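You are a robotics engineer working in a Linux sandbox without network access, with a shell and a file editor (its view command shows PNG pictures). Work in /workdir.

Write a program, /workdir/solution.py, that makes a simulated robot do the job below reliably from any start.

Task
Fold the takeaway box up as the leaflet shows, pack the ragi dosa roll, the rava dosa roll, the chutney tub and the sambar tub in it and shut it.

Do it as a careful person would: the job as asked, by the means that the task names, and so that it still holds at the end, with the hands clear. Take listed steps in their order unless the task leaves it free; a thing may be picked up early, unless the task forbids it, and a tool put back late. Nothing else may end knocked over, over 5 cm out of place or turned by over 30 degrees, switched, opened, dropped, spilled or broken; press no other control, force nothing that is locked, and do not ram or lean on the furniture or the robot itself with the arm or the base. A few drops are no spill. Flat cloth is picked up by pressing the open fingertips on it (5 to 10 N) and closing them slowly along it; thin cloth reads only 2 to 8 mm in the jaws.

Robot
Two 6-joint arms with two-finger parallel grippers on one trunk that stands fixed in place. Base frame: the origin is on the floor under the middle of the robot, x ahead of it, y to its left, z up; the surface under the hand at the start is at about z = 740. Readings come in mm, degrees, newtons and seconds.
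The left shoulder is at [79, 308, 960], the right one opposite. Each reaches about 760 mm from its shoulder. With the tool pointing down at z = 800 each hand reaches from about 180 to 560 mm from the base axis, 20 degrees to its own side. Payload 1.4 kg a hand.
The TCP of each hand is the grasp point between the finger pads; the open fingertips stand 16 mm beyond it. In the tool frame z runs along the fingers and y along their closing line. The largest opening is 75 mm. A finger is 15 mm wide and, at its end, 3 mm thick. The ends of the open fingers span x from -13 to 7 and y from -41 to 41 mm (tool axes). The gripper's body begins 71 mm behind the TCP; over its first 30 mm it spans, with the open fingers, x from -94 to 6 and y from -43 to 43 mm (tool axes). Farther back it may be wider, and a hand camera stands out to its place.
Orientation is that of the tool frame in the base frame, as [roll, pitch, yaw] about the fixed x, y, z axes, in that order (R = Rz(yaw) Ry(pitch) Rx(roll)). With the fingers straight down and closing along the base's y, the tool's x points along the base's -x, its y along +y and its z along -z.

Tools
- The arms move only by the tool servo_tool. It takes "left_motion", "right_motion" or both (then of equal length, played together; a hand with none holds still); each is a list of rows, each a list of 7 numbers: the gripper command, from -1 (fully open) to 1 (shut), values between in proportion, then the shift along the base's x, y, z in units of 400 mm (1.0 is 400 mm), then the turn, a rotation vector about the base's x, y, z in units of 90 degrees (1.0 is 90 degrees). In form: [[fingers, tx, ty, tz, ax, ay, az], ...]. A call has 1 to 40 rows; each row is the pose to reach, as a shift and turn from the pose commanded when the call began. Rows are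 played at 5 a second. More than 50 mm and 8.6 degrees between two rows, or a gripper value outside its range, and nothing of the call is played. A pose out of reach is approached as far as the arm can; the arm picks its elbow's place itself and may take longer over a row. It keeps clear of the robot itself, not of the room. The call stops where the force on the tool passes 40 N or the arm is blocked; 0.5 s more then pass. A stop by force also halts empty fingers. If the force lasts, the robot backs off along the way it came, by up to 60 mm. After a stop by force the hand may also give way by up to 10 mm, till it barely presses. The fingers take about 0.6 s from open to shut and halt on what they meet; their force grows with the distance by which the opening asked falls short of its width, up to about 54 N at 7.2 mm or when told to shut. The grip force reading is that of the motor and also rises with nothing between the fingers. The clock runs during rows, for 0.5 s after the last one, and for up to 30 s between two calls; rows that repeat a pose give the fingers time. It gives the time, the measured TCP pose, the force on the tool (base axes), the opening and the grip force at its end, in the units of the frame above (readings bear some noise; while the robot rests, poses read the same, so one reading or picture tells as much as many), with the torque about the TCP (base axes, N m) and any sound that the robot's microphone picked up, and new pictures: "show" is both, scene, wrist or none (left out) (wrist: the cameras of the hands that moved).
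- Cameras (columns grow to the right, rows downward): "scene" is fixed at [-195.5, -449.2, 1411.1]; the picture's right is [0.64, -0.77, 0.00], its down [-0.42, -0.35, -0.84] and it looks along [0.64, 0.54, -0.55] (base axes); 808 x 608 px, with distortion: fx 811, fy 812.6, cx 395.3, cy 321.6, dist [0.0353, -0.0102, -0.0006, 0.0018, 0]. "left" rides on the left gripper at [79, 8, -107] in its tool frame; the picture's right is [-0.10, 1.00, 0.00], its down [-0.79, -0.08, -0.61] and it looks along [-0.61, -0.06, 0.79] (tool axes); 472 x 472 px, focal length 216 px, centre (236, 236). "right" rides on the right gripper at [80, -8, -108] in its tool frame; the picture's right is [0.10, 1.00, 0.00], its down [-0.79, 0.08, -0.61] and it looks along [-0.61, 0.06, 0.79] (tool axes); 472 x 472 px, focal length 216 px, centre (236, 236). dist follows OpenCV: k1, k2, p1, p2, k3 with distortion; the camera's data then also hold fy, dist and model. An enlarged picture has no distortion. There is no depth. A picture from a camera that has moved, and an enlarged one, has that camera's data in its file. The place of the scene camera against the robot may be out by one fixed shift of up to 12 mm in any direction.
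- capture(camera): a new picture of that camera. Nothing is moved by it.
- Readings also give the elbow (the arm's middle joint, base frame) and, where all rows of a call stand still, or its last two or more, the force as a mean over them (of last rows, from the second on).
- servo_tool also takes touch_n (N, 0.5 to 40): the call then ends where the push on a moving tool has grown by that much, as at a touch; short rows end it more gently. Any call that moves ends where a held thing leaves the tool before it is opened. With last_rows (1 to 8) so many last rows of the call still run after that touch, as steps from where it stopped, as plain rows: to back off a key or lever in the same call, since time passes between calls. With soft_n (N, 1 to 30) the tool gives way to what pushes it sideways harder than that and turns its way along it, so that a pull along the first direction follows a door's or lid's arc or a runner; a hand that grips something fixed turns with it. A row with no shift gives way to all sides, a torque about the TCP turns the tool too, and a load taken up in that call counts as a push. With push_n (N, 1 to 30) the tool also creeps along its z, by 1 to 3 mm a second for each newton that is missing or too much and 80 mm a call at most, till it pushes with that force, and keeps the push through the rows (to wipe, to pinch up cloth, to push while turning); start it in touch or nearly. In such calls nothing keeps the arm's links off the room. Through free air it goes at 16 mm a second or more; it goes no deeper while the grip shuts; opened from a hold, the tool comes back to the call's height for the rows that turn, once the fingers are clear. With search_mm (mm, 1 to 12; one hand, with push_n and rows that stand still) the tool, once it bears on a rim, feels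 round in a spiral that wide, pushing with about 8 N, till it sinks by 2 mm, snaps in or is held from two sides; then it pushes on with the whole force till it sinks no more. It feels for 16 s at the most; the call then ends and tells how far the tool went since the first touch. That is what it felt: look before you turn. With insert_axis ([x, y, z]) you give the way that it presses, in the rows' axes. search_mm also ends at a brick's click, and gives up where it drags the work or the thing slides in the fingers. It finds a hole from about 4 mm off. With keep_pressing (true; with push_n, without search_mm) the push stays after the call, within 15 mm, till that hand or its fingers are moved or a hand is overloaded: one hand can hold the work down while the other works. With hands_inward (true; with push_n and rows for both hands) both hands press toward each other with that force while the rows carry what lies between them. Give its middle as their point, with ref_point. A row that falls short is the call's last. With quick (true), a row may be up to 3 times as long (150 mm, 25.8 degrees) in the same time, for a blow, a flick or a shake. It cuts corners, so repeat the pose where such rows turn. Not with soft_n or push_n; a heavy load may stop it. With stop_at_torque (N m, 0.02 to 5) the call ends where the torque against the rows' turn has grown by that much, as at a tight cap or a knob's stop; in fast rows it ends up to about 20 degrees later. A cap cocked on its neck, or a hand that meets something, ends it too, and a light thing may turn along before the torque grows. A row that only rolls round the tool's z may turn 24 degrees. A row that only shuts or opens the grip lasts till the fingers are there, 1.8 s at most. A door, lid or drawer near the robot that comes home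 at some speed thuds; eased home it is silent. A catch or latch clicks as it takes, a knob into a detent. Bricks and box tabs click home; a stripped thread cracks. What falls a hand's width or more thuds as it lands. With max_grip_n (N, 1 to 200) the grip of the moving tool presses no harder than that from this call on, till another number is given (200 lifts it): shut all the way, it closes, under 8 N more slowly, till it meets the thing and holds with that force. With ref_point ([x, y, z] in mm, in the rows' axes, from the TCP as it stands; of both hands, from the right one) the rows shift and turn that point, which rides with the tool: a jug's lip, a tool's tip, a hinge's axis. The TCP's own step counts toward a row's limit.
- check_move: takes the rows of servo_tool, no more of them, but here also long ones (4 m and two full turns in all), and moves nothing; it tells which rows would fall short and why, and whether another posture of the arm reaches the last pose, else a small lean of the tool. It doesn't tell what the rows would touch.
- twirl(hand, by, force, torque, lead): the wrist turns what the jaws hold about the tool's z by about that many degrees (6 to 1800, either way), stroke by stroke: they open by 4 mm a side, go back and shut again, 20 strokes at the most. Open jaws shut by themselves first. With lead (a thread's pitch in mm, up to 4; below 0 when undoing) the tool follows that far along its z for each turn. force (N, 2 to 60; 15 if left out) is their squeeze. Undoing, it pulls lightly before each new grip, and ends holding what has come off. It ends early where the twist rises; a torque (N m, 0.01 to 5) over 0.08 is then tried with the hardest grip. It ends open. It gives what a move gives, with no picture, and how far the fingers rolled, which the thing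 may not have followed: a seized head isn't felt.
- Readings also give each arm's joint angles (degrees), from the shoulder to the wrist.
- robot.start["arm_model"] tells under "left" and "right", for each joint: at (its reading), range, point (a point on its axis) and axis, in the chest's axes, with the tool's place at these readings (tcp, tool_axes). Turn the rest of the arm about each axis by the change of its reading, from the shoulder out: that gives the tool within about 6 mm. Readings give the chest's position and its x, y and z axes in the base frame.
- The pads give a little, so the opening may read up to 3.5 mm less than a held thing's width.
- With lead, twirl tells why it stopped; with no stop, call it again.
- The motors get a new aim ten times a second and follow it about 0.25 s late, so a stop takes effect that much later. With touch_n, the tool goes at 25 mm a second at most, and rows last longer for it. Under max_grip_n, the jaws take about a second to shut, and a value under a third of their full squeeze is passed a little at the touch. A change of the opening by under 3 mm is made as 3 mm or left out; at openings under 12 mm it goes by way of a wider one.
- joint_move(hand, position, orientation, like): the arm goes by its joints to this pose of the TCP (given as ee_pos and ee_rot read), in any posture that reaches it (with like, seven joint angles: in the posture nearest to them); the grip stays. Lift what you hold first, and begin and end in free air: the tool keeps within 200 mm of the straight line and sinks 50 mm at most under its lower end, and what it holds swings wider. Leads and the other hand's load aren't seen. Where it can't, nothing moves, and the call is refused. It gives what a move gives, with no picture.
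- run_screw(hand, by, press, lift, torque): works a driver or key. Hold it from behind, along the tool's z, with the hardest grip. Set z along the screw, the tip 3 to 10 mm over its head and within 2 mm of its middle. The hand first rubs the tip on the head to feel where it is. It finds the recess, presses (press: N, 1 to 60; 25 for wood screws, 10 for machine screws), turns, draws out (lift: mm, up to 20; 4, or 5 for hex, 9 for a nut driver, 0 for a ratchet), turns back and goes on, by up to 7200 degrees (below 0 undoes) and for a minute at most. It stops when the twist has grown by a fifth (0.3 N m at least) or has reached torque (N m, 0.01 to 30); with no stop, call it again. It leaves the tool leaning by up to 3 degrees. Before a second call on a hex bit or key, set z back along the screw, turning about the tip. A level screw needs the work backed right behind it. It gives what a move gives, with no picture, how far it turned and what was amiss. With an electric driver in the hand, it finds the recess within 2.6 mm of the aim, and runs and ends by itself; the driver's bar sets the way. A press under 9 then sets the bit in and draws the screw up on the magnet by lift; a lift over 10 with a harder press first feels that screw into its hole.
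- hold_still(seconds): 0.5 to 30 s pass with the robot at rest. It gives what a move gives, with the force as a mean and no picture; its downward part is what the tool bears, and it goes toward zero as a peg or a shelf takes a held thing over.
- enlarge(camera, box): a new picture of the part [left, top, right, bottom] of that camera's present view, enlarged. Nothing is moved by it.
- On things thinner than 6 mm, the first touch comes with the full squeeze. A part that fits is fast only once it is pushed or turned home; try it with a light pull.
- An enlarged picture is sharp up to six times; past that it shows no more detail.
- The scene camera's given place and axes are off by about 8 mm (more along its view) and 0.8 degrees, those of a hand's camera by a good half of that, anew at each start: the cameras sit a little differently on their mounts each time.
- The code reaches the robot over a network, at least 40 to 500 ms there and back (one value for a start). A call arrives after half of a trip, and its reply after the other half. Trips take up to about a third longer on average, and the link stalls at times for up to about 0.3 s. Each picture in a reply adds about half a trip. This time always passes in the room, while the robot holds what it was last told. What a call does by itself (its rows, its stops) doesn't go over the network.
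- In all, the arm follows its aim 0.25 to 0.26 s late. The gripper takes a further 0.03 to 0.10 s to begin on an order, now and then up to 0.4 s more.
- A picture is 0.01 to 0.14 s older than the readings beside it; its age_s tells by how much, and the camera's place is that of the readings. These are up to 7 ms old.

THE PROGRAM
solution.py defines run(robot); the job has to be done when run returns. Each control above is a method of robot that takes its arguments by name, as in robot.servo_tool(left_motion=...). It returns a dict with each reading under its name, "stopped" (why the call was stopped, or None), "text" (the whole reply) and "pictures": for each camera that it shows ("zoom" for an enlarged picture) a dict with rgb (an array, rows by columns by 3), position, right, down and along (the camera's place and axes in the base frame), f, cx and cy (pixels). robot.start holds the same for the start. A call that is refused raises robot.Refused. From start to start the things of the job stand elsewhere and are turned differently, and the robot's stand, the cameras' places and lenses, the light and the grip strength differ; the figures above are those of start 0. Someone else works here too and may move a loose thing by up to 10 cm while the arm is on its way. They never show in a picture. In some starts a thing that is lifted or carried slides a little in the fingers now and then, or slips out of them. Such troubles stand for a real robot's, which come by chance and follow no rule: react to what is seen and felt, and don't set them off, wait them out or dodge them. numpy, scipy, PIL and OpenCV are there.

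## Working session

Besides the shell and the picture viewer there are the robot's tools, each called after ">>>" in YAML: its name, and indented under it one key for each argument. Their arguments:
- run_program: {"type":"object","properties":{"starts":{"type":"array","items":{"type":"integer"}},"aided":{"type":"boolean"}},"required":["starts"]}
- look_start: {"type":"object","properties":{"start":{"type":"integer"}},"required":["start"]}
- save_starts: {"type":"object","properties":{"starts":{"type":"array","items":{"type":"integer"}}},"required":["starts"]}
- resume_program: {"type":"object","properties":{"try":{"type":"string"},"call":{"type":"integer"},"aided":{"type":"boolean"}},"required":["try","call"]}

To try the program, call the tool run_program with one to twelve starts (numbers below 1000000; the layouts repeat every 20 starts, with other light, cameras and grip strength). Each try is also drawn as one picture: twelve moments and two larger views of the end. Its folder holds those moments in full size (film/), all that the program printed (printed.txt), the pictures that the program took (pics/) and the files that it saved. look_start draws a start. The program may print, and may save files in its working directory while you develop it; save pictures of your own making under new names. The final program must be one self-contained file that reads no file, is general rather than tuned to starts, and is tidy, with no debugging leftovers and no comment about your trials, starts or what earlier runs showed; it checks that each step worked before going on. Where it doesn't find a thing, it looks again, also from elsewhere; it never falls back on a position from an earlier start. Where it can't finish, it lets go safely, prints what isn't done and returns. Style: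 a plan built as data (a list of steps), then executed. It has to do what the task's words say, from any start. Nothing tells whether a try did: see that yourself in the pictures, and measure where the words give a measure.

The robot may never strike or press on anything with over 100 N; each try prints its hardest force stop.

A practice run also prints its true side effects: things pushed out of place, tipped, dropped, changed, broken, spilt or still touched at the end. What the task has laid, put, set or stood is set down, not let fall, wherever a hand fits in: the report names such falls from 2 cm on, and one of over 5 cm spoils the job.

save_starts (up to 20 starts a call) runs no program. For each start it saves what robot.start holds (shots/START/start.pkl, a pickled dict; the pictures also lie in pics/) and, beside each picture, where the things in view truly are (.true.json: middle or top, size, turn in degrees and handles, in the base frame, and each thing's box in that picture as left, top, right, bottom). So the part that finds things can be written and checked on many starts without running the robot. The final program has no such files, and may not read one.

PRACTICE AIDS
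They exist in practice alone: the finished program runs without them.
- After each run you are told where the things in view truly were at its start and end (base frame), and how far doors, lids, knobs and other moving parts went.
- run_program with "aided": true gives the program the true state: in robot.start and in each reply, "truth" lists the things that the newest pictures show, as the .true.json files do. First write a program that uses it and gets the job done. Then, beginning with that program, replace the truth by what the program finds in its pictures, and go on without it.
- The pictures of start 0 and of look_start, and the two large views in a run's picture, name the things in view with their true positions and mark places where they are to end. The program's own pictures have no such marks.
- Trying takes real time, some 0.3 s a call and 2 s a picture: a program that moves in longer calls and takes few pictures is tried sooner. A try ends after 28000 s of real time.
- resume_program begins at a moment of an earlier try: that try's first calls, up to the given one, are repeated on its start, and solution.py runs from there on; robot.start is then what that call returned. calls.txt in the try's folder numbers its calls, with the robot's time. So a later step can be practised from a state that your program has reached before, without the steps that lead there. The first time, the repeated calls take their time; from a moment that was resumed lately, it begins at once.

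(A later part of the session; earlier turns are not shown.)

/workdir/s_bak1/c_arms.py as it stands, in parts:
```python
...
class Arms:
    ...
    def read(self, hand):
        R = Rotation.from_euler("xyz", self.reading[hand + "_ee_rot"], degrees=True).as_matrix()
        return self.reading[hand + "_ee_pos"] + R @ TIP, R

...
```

```bash
cd /workdir && cat > tmp/sides.py <<'E'
import sys,re,glob
for f in sys.argv[1:]:
    L=open(f+'/detail.txt').read().split('\n'); cur=None
    for l in L:
        m=re.search(r'arrange (left|right) side (\[.*?\]) (\S+)',l)
        if m: cur=[f[-2:],m.group(1)[0]]; key=m.group(1)[0]+'s'; n=0; continue
        if cur is None: continue
        m=re.search(r'lane (-?\d+),(-?\d+) F(-?\d+),(-?\d+)',l)
        if m:
            n+=1; a=re.search(r'\b'+key+r'=(-?\d+)',l)
            if 2<n<14: cur.append('%s,%s/%s,%s'%m.groups())
        if 'confirm' in l: cur[2:]=[re.findall(r'\[[^]]*\]',l)[2].replace('  ',' ')]
        m=re.search(r'\d+s [rl]s (-?\d+)',l)
        if m: print('OK ' if int(m.group(1))>80 else 'BAD',*cur); cur=None
E
python3 tmp/sides.py runs/082_start* | grep -v "^BAD 45 l \[[^]]*\]$" | sort | cut -c1-190
```

```text
BAD 41 l [-8.2 -5.3 -0. ] -62,-2/-0,-2 -51,-5/3,1 -52,-4/8,1 -53,-5/14,2 -68,23/0,-0 -63,-3/-0,-1 -51,-4/3,1 -51,-5/8,1 -52,-5/13,1 -50,9/14,5 13,25/1,2
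BAD 44 r [ 4.1 -2.9 -1.3] -63,3/1,-14 -66,0/0,-7 -53,1/3,-8 -54,1/8,-8 -55,3/14,-15 -64,22/-0,-2 -66,0/0,-7 -66,0/5,-9 -53,1/5,-4 -55,1/13,-9 6,27/3,-5
BAD 45 l [-9.7 -2.6 -1.1] -64,-2/-0,-2 -55,-4/4,1 -55,-4/8,1 -56,-4/14,1 -67,24/-0,-1 -63,-2/-0,-2 -55,-4/4,1 -56,-3/7,-0 -57,-3/13,0 -55,9/13,5 -4,23/4,0
BAD 46 l [ 0.7 -0.7 0.1] -64,-1/-0,-2 -36,-3/-0,-1 6,-0/0,-6 -67,24/-0,-4
BAD 46 l [ 1. -1.8 0.1] -61,-2/-0,-2 -46,-3/2,-1 -32,-3/5,-2 -66,21/-0,-1
BAD 49 r [-2.4 3.7 0.4] -65,3/1,-12 -66,0/0,-4 -55,0/3,-5 -55,1/8,-7 -56,1/14,-8 -66,23/0,-2 -66,1/0,-6 -55,0/4,-6 -55,1/7,-8 -56,2/13,-10 -54,15/13,-4
BAD 50 l [-0.9 0.2 -0. ] -63,-2/-0,-2 -38,-3/0,-2 -7,-4/2,-3 -67,22/0,-2
BAD 57 l [-11.4  9.1  0.9] -67,1/1,-9 -40,3/1,-9 -3,7/2,-8 -67,21/0,-2
BAD 57 l [-12.1  9.3  0.8] -63,3/1,-10 -66,0/0,-4 -53,1/3,-6 -54,2/8,-9 -56,3/14,-14 -66,24/0,-4 -66,0/0,-2 -54,0/3,-4 -54,0/7,-5 -55,1/13,-9 13,30/2,-4
BAD 57 l [-12.4  8.9  0.7] -66,2/1,-8 -67,0/2,-17 -66,2/1,-10 -67,2/6,-12 -67,2/8,-10
OK  40 l [ 1. -2.5 -0.9] -63,2/0,-2 -64,2/-0,-5 -63,0/-0,-4 -63,0/5,-2 -59,0/7,-3 -52,-1/12,-3 -65,22/-0,0 -62,0/-0,-4 -61,-1/5,-1 -58,-0/6,-3 -52,-1/11,-3
OK  40 r [ 3.2 -3.5 -0.9] -61,1/1,-5 -62,0/2,-21 -63,0/0,-5 -61,0/5,-7 -56,0/7,-4 -58,1/14,-10 -65,21/-0,4 -64,0/1,-6 -54,1/4,-10 -56,0/8,-8 -56,2/13,-13
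OK  41 l [-7. -4.7 -0.6] -65,3/-0,-2 -65,1/-0,-4 -59,1/4,-3 -52,1/6,-5 -54,1/13,-4 -66,24/-0,-1 -63,0/-1,-4 -57,0/4,-3 -51,0/5,-4 -53,0/12,-3 -49,12/12,3
OK  41 r [-10.5 -7.3 -0.1] -67,2/1,-4 -67,2/1,-9 -67,0/1,-4 -60,0/5,-4 -55,0/6,-2 -53,1/13,-4 -68,21/0,2 -67,0/1,-4 -54,0/3,-4 -53,0/6,-3 -53,1/12,-4
OK  44 l [ 1.1 -1.4 -0.5] -64,1/-0,-1 -64,1/-1,-5 -64,0/-0,-3 -60,0/5,-2 -54,-0/6,-4 -54,-1/14,-2 -67,23/-0,-1 -63,1/-1,-4 -58,-0/4,-2 -55,-0/6,-4 -53,-1/12,-3
OK  44 r [ 3.7 -2.5 -1.3] -65,4/1,-19 -67,0/0,-8 -53,-0/3,-6 -54,-0/7,-5 -55,-1/13,-4 -66,22/-0,-2 -67,0/0,-7 -51,0/3,-8 -52,0/7,-7 -53,2/13,-14 -48,17/13,-11
OK  45 r [-6.7 -5.2 -1. ] -64,1/0,-4 -64,1/1,-16 -65,0/-0,-4 -59,-0/4,-5 -56,0/7,-4 -58,-0/13,-5 -66,20/-0,4 -65,-0/0,-4 -61,-0/5,-6 -55,-0/5,-1 -56,-1/12,-4
OK  46 l [ 1.1 -1.8 0.1] -64,2/-0,-3 -64,1/-1,-6 -63,-0/-0,-4 -64,-0/5,-1 -64,-0/7,-4 -56,-1/12,-4 -64,22/-0,-1 -63,-0/-0,-4 -63,-0/5,-1 -62,0/7,-4 -55,-1/11,-4
OK  46 r [ 3.2 -2.3 -1.1] -66,2/1,-12 -70,-0/2,-25 -66,2/1,-15 -67,2/6,-17 -68,2/8,-16 -55,2/12,-11 -68,21/-1,7 -67,2/1,-13 -67,2/6,-18 -51,2/5,-12 -54,2/13,-15
OK  48 l [3.4 3.2 0.8] -63,-0/0,0 -64,-0/1,-12 -65,-0/0,-4 -53,0/3,-6 -54,0/8,-6 -55,0/14,-6 -65,22/0,-1 -66,-0/0,-6 -64,0/5,-9 -51,1/5,-5 -54,1/13,-11
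OK  48 r [0.3 2.5 0.7] -64,2/-0,-2 -64,-1/-0,-3 -64,0/-0,-4 -62,1/5,-3 -55,1/6,-5 -53,-1/13,-3 -66,23/-0,-1 -62,0/-0,-4 -59,1/4,-3 -54,-0/6,-4 -53,-0/12,-3
OK  49 l [-7.8 0.4 0.4] -64,1/-0,-1 -65,1/-1,-4 -65,0/-0,-3 -61,-0/5,-2 -57,0/6,-4 -55,-1/13,-3 -65,22/-0,-0 -63,0/-1,-4 -58,-0/4,-2 -54,0/6,-4 -54,-0/12,-3
OK  49 r [-3.7 1.9 0.5] -65,3/1,-12 -67,0/1,-5 -67,0/6,-6 -54,1/5,-1 -56,1/14,-8 -68,20/-0,5 -67,0/1,-4 -52,1/3,-5 -53,1/7,-6 -53,1/13,-7 -49,16/13,-4
OK  50 l [-0.8 1.1 -0.1] -69,1/0,-0 -69,1/-0,-4 -70,0/-0,-3 -64,1/5,-1 -61,0/6,-3 -57,-1/12,-2 -69,22/0,1 -66,0/-0,-3 -63,-0/5,-1 -61,0/6,-3 -57,-0/11,-3
OK  50 r [ 3.7 -0.4 0.1] -60,1/0,-2 -61,-0/1,-10 -64,0/0,-4 -56,0/4,-6 -54,0/8,-5 -56,0/14,-6 -62,20/-0,3 -62,0/0,-5 -51,0/4,-5 -53,0/7,-5 -53,1/13,-7
OK  52 l [-10.7  2.2 -0.1] -62,-2/-0,-2 -55,-4/4,1 -56,-5/8,1 -57,-4/14,1 -65,24/-0,-2 -62,-2/-1,-2 -54,-3/4,-0 -55,-3/7,-0 -56,-4/13,0 -51,11/12,3 -41,26/11,0
OK  52 r [-12.6  5.4  0. ] -64,0/-0,-3 -51,-0/3,-3 -51,0/7,-3 -52,1/13,-4 -65,21/-0,1 -64,0/-0,-3 -50,-0/2,-2 -50,0/7,-4 -50,1/12,-4 -46,15/12,-1 -35,31/12,-3
OK  53 l [ 7. -1.8 -0.4] -65,2/-0,-2 -65,1/-1,-5 -64,0/-1,-4 -62,0/5,-2 -58,0/6,-4 -53,-1/12,-3 -66,23/-0,-1 -63,0/-1,-4 -60,0/5,-2 -56,0/6,-4 -53,-1/11,-3
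OK  53 r [ 8.7 -3.9 -0.1] -64,1/-0,-1 -64,1/1,-10 -66,-0/-0,-3 -55,-0/3,-3 -56,0/7,-4 -57,1/13,-4 -68,22/-0,1 -66,-0/0,-4 -56,-0/3,-3 -56,0/7,-4 -57,1/12,-5
OK  55 l [-1.7 -1.8 0.6] -64,1/0,-1 -64,1/-0,-4 -65,-0/-0,-3 -62,-0/5,-1 -60,-0/7,-3 -55,-1/12,-3 -68,22/-0,0 -63,-0/-0,-3 -62,-0/5,-1 -61,-0/7,-3 -56,-0/11,-3
OK  55 r [0.3 7.1 0.7] -64,2/0,-3 -64,2/1,-10 -64,-0/-0,-2 -58,0/4,-4 -54,1/6,-3 -55,0/13,-3 -65,22/-1,1 -64,0/-0,-3 -55,-0/4,-3 -52,-0/6,-2 -53,0/12,-4
OK  57 l [-11.7  9.  0.7] -63,3/1,-11 -65,0/0,-7 -57,0/4,-7 -54,0/7,-5 -56,0/14,-9 -65,21/-0,0 -64,0/0,-7 -65,-0/5,-9 -51,-0/4,-1 -54,1/13,-11 -48,15/13,-6
OK  57 r [-13.8  5.  0.6] -63,1/-0,-1 -64,1/-1,-4 -63,-0/-0,-3 -58,-1/4,-1 -55,-0/7,-3 -54,-1/14,-1 -64,23/-0,-1 -59,-0/-0,-4 -58,0/5,-2 -54,0/6,-4 -55,-1/13,-1
```

```bash
cd /workdir && cat > tmp/fronts.py <<'E'
import sys,re,glob
for f in sys.argv[1:]:
    L=open(f+'/detail.txt').read().split('\n'); cur=None
    for l in L:
        m=re.search(r'arrange front wall (\[.*?\]) (\S+) (.*)',l)
        if m: cur=[f[-2:]]; n=0; continue
        if cur is None: continue
        m=re.search(r'lane (-?\d+),(-?\d+) F(-?\d+),(-?\d+)',l)
        if m:
            n+=1
            if n>1 and len(cur)<17 and (int(m.group(1))<-15 or int(m.group(2))<60): cur.append('%s,%s/%s,%s'%m.groups())
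        if 'confirm' in l: cur.append('<%s>'%' '.join('%.0f'%float(x) for x in re.findall(r'\[([^]]*)\]',l)[2].split()[:2]))
        m=re.search(r'\d+s fw (-?\d+)',l)
        if m: print('OK ' if int(m.group(1))>80 else 'BAD',*cur); cur=None
E
python3 tmp/fronts.py runs/082_start* | sed 's/-0/0/g' | cut -c1-200; grep -n "^\[" runs/082_start49/detail.txt | awk -F't=' '{split($2,a,"]"); if (a[1]>734 && a[1]<807) print}' | grep -v spot | cut -d: -f2- | cut -c1-130
```

```text
OK  40 <3 -3> <2 -1> -134,8/0,-1 -134,4/0,-1 -133,3/1,-3 -134,8/0,0 <-4 -4> -96,7/-1,1 <2 -4> -92,17/2,1 -86,25/4,-1 -76,23/7,-2 -54,25/3,0 -50,23/4,0 -39,28/4,1 -28,37/4,0
BAD 41 <-10 -8> -139,8/7,-5 -139,5/7,-6 -138,5/10,-9 -137,9/5,-4 <-8 -1> -101,9/7,-5 <1 1> -94,18/10,-5 -85,28/14,-7 -90,28/7,-4
OK  41 <-10 -8> -136,6/2,-1 -136,4/3,-2 -136,4/5,-6 -135,7/0,-1 <-6 0> -95,6/2,0 <-2 3> -92,16/6,-2 -71,24/6,-1 -59,23/4,0 -54,22/10,-3 -36,31/7,-2 -27,37/6,-1 -19,40/5,0 -12,44/5,1
OK  44 <5 -6> <3 -4> -135,9/2,-2 -136,7/1,-1 <-4 0> -99,6/1,0 <0 2> -99,13/5,-1 -85,23/6,-1 -73,28/9,-4 -54,27/5,-1 -46,26/4,-1 -39,29/4,-2 -29,36/4,-1 -20,40/4,-1 -9,47/4,-2
OK  46 <-1 -5> <0 -8> -137,6/2,-1 -137,3/2,-1 -136,3/4,-4 -135,7/0,0 <2 -1> -99,5/1,0 <3 -1> -97,12/4,1 -86,24/6,0 -69,24/2,1 -63,22/4,1 -51,23/7,-1 -39,28/5,0 -26,36/2,4
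OK  48 <1 7> <3 6> -136,6/1,-1 -135,3/1,-1 -135,4/5,-6 -134,7/-2,1 <1 6> -98,6/1,0 <1 4> -94,14/3,1 -86,21/3,3 -71,25/2,2 -60,24/3,2 -50,22/4,2 -37,30/1,3 -28,38/3,1
BAD 49 <-4 4> -136,6/1,0 -135,4/1,-1 -134,4/3,-4 -135,6/0,0 <-6 6> -98,6/0,0 <-6 5> -99,13/5,0 -84,22/5,1 -71,26/4,0 -59,24/4,0 -54,23/8,-3 -51,24/15,-5 -56,21/3,0
BAD 49 <-4 4> -136,7/1,-1 -136,4/2,-2 -135,4/3,-4 -135,6/-1,1 <-5 7> -52,4/2,0 <-4 25> -43,18/2,0 -38,30/2,0 -32,34/3,0 -21,39/4,1 -11,45/3,2 -6,48/2,3 39,51/2,-8 40,43/-2,-11
OK  49 <-4 2> -136,6/0,0 -136,2/0,0 -135,2/2,-3 -135,5/-1,1 <-4 7> -32,5/0,0 <-4 5> -22,19/0,1 -19,40/1,2 -10,44/1,3 -6,50/2,2 33,53/0,-3 32,48/1,-5 30,37/-1,-5 -2,19/4,1
OK  50 <0 -1> -138,7/3,-2 -138,3/3,-2 -137,3/4,-4 -136,6/0,0 <3 2> -98,5/0,1 <5 2> -96,16/5,0 -86,24/6,0 -70,27/6,-1 -60,24/6,-1 -55,21/10,-3 -39,28/9,-1 -23,36/3,3 -19,38/2,5
OK  52 <-8 1> -136,8/2,-1 -135,5/2,-2 -135,6/0,1 <-16 2> -98,5/0,1 <-4 -2> -96,16/5,-1 -90,23/10,-4 -66,26/5,0 -62,25/7,-2 -47,24/6,-1 -37,28/4,0 -28,36/3,1 -18,40/3,2 -12,44/3,2
OK  53 <7 -3> <6 -3> -136,7/1,-1 -136,4/2,-2 -135,4/2,-4 -135,6/0,0 <6 -2> -98,7/1,-1 <7 -3> -98,13/5,0 -86,23/6,0 -70,27/5,-1 -62,23/6,-2 -49,22/6,-1 -37,29/4,0 -30,35/4,1
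OK  55 <-4 -1> -135,8/2,-2 -135,9/4,-5 -135,6/0,0 <-2 5> -99,4/0,1 <4 9> -94,17/4,0 -84,24/4,1 -72,25/5,-1 -58,24/3,1 -49,24/4,0 -39,28/3,1 -30,35/3,1 -19,40/3,2 -12,44/3,2
OK  57 <-14 6> -133,7/-1,0 -133,5/0,-1 -131,5/1,-3 -133,6/-2,2 <-14 5> -97,5/-1,1 <-13 3> -92,17/2,2 -85,25/4,1 -71,24/4,1 -59,24/2,2 -52,23/6,0 -37,28/2,3 -27,36/0,4 -17,42/1,5
[392 t=737] confirm [388. 156. 179.] [-3.7  3.8  0.3] [0.82] [ 0.1 -0.2 -0.  -0.1 -0.1  0.4] fw=8 wt=20(10) iw=-5(5) rs=88 rlw=5 r
[393 t=739]    lane -135,20 F-0,0 fw=6 iw=5 lfe=89 ls=90 rbe=90 rfe=89 rs=88 wt=10
[394 t=740]    lane -136,7 F1,-1 fw=6 iw=5 lfe=89 ls=90 rbe=90 rfe=89 rs=88 wt=10
[395 t=741]    lane -136,4 F2,-2 fw=6 iw=5 lfe=89 ls=90 rbe=90 rfe=89 rs=88 wt=10
[396 t=742]    lane -135,4 F3,-4 fw=6 iw=5 lfe=89 ls=90 rbe=90 rfe=89 rs=88 wt=10
[397 t=743]    lane -135,6 F-1,1 fw=6 iw=5 lfe=89 ls=90 rbe=90 rfe=89 rs=88 wt=10
[399 t=747] confirm [387. 159. 180.] [-5.4  6.9  0.8] [0.78] [-0.1  0.1 -0.   0.2 -0.3 -2.2] fw=8 wt=20(10) iw=-5(5) rs=89 rlw=5 r
[403 t=754]    lane -52,4 F2,0 fw=13 iw=8 lbe=82 lfe=89 ls=90 rbe=90 rfe=89 rs=80 wt=15
[408 t=762] confirm [386. 158. 177.] [-3.9 24.9  1.3] [0.45] [-0.1 -0.3  0.1  0.   0.1 -2.1] fw=8(12) wt=20(13) iw=-5(7) rs=89 rlw
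[412 t=769]    lane -43,18 F2,0 fw=20 iw=11 lbe=82 lfe=89 ls=90 rbe=90 rfe=89 rs=87 wt=18
[413 t=770]    lane -38,30 F2,0 fw=26 iw=12 lbe=82 lfe=89 ls=90 rbe=90 rfe=89 rs=87 wt=20
[414 t=771]    lane -32,34 F3,0 fw=33 iw=11 lbe=82 lfe=89 ls=90 rbe=90 rfe=89 rs=87 wt=20
[415 t=772]    lane -21,39 F4,1 fw=46 iw=8 lbe=82 lfe=89 ls=90 rbe=90 rfe=89 rs=87 wt=16
[416 t=773]    lane -11,45 F3,2 fw=59 iw=5 lbe=82 lfe=89 ls=90 rbe=90 rfe=89 rs=87 wt=11
[417 t=774]    lane -6,48 F2,3 fw=64 iw=5 lbe=82 lfe=89 ls=90 rbe=90 rfe=89 rs=87 wt=11
[418 t=775]    lane -9,63 F2,2 fw=66 iw=5 lbe=82 lfe=89 ls=90 rbe=90 rfe=89 rs=87 wt=11
[419 t=776]    lane -0,80 F1,3 fw=73 iw=6 lbe=82 lfe=89 ls=90 rbe=90 rfe=89 rs=87 wt=12
[420 t=777]    lane 9,84 F2,-0 fw=79 iw=7 lbe=82 lfe=89 ls=90 rbe=90 rfe=89 rs=87 wt=14
[421 t=778]    lane 19,78 F2,-1 fw=86 iw=7 lbe=82 lfe=89 ls=90 rbe=90 rfe=89 rs=87 wt=14
[422 t=779]    lane 28,71 F4,-4 fw=90 iw=12 lbe=82 lfe=90 ls=90 rbe=90 rfe=90 rs=87 wt=25
[423 t=780]    lane 36,62 F4,-7 fw=90 iw=15 lbe=82 lfe=90 ls=90 rbe=90 rfe=91 rs=88 wt=56
[424 t=781]    lane 39,51 F2,-8 fw=90 iw=14 lbe=82 lfe=90 ls=90 rbe=90 rfe=90 rs=89 wt=92
[425 t=782]    lane 40,43 F-2,-11 fw=89 iw=27 lbe=82 lfe=90 ls=90 rbe=90 rfe=90 rs=90 wt=98
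[438 t=806] survey [384. 136. 177.] [-5.1  2.3  1.4] [0.91, 0.91] fw=51 wt=44(52) iw=18(12) rs=90 rlw=4(0) rfe=87 rbe=90 ls=90 llw
[438 t=806] 806s fw 33 (49)
[438 t=806] arrange front wall [383.9 136.3 177.4] 25 None
```

```bash
cd /workdir && for s in 49 50 41 46; do echo $s; awk '/arrange front wall/{n++} n==1' runs/082_start$s/detail.txt | grep lane | grep -v "lane -13" | head -10 | sed 's/^.*lane//; s/ [lr][fb]*[es]=[0-9-]*//g' | tr '\n' ';'; echo; done
```

```text
49
 -98,6 F0,0; -99,13 F5,-0 fw=8 iw=6 wt=6; -84,22 F5,1 fw=14 iw=10 wt=11; -71,26 F4,0 fw=13 iw=14 wt=22; -59,24 F4,0 fw=18 iw=14 wt=22; -54,23 F8,-3 fw=21 iw=14 wt=23; -51,24 F15,-5 fw=23 iw=14 wt=26; -56,21 F3,-0 fw=22 iw=13 wt=22;
50
 -98,5 F0,1; -96,16 F5,0 fw=10 iw=7 wt=8; -86,24 F6,-0 fw=14 iw=10 wt=11; -70,27 F6,-1 fw=13 iw=13 wt=24; -60,24 F6,-1 fw=18 iw=13 wt=24; -55,21 F10,-3 fw=19 iw=13 wt=26; -39,28 F9,-1 fw=36 iw=8 wt=18; -23,36 F3,3 fw=57 iw=4 wt=11; -19,38 F2,5 fw=62 iw=4 wt=11; -11,46 F3,4 fw=76 iw=4 wt=11;
41
 -140,22 F8,-6; -101,9 F7,-5; -94,18 F10,-5 fw=11 iw=8 wt=9; -85,28 F14,-7 fw=12 iw=14 wt=15; -90,28 F7,-4 fw=16 iw=9 wt=10;
46
 -99,5 F1,0; -97,12 F4,1 fw=8 iw=7 wt=8; -86,24 F6,-0 fw=13 iw=12 wt=12; -69,24 F2,1 fw=13 iw=14 wt=25; -63,22 F4,1 fw=16 iw=14 wt=26; -51,23 F7,-1 fw=27 iw=10 wt=20; -39,28 F5,0 fw=41 iw=7 wt=13; -26,36 F2,4 fw=58 iw=5 wt=11; -20,41 F3,3 fw=68 iw=5 wt=11; -11,45 F2,3 fw=81 iw=5 wt=11;
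```

```bash
cd /workdir; ls; wc -l s/*.py; cat mk.sh; cat exp.py | head
```

```text
__pycache__
exp.py
log.pkl
mk.sh
old
ops.py
pics
runs
s
s_bak1
s_bak2
s_bak3
s_bak4
s_bak5
s_bak6
shots
solution.py
src
start0
tmp
   192 s/a_kin.py
   103 s/b_box.py
   138 s/c_arms.py
   410 s/d_eyes.py
   381 s/e_cell.py
   769 s/f_ops.py
    97 s/g_plan.py
    82 s/z_dev.py
  2172 total
#!/bin/sh
# mk.sh: development build; mk.sh final: the program without its development aids
cd /workdir
if [ "$1" = final ]; then
  cat s/a_kin.py s/b_box.py s/c_arms.py s/d_eyes.py s/e_cell.py s/f_ops.py s/g_plan.py | grep -vE '^\s*(note|note_box|note_state|trace)\(' > solution.py
else
  cat s/a_kin.py s/b_box.py s/c_arms.py s/d_eyes.py s/e_cell.py s/f_ops.py s/g_plan.py exp.py s/z_dev.py > solution.py
fi
python3 -m py_compile solution.py
```

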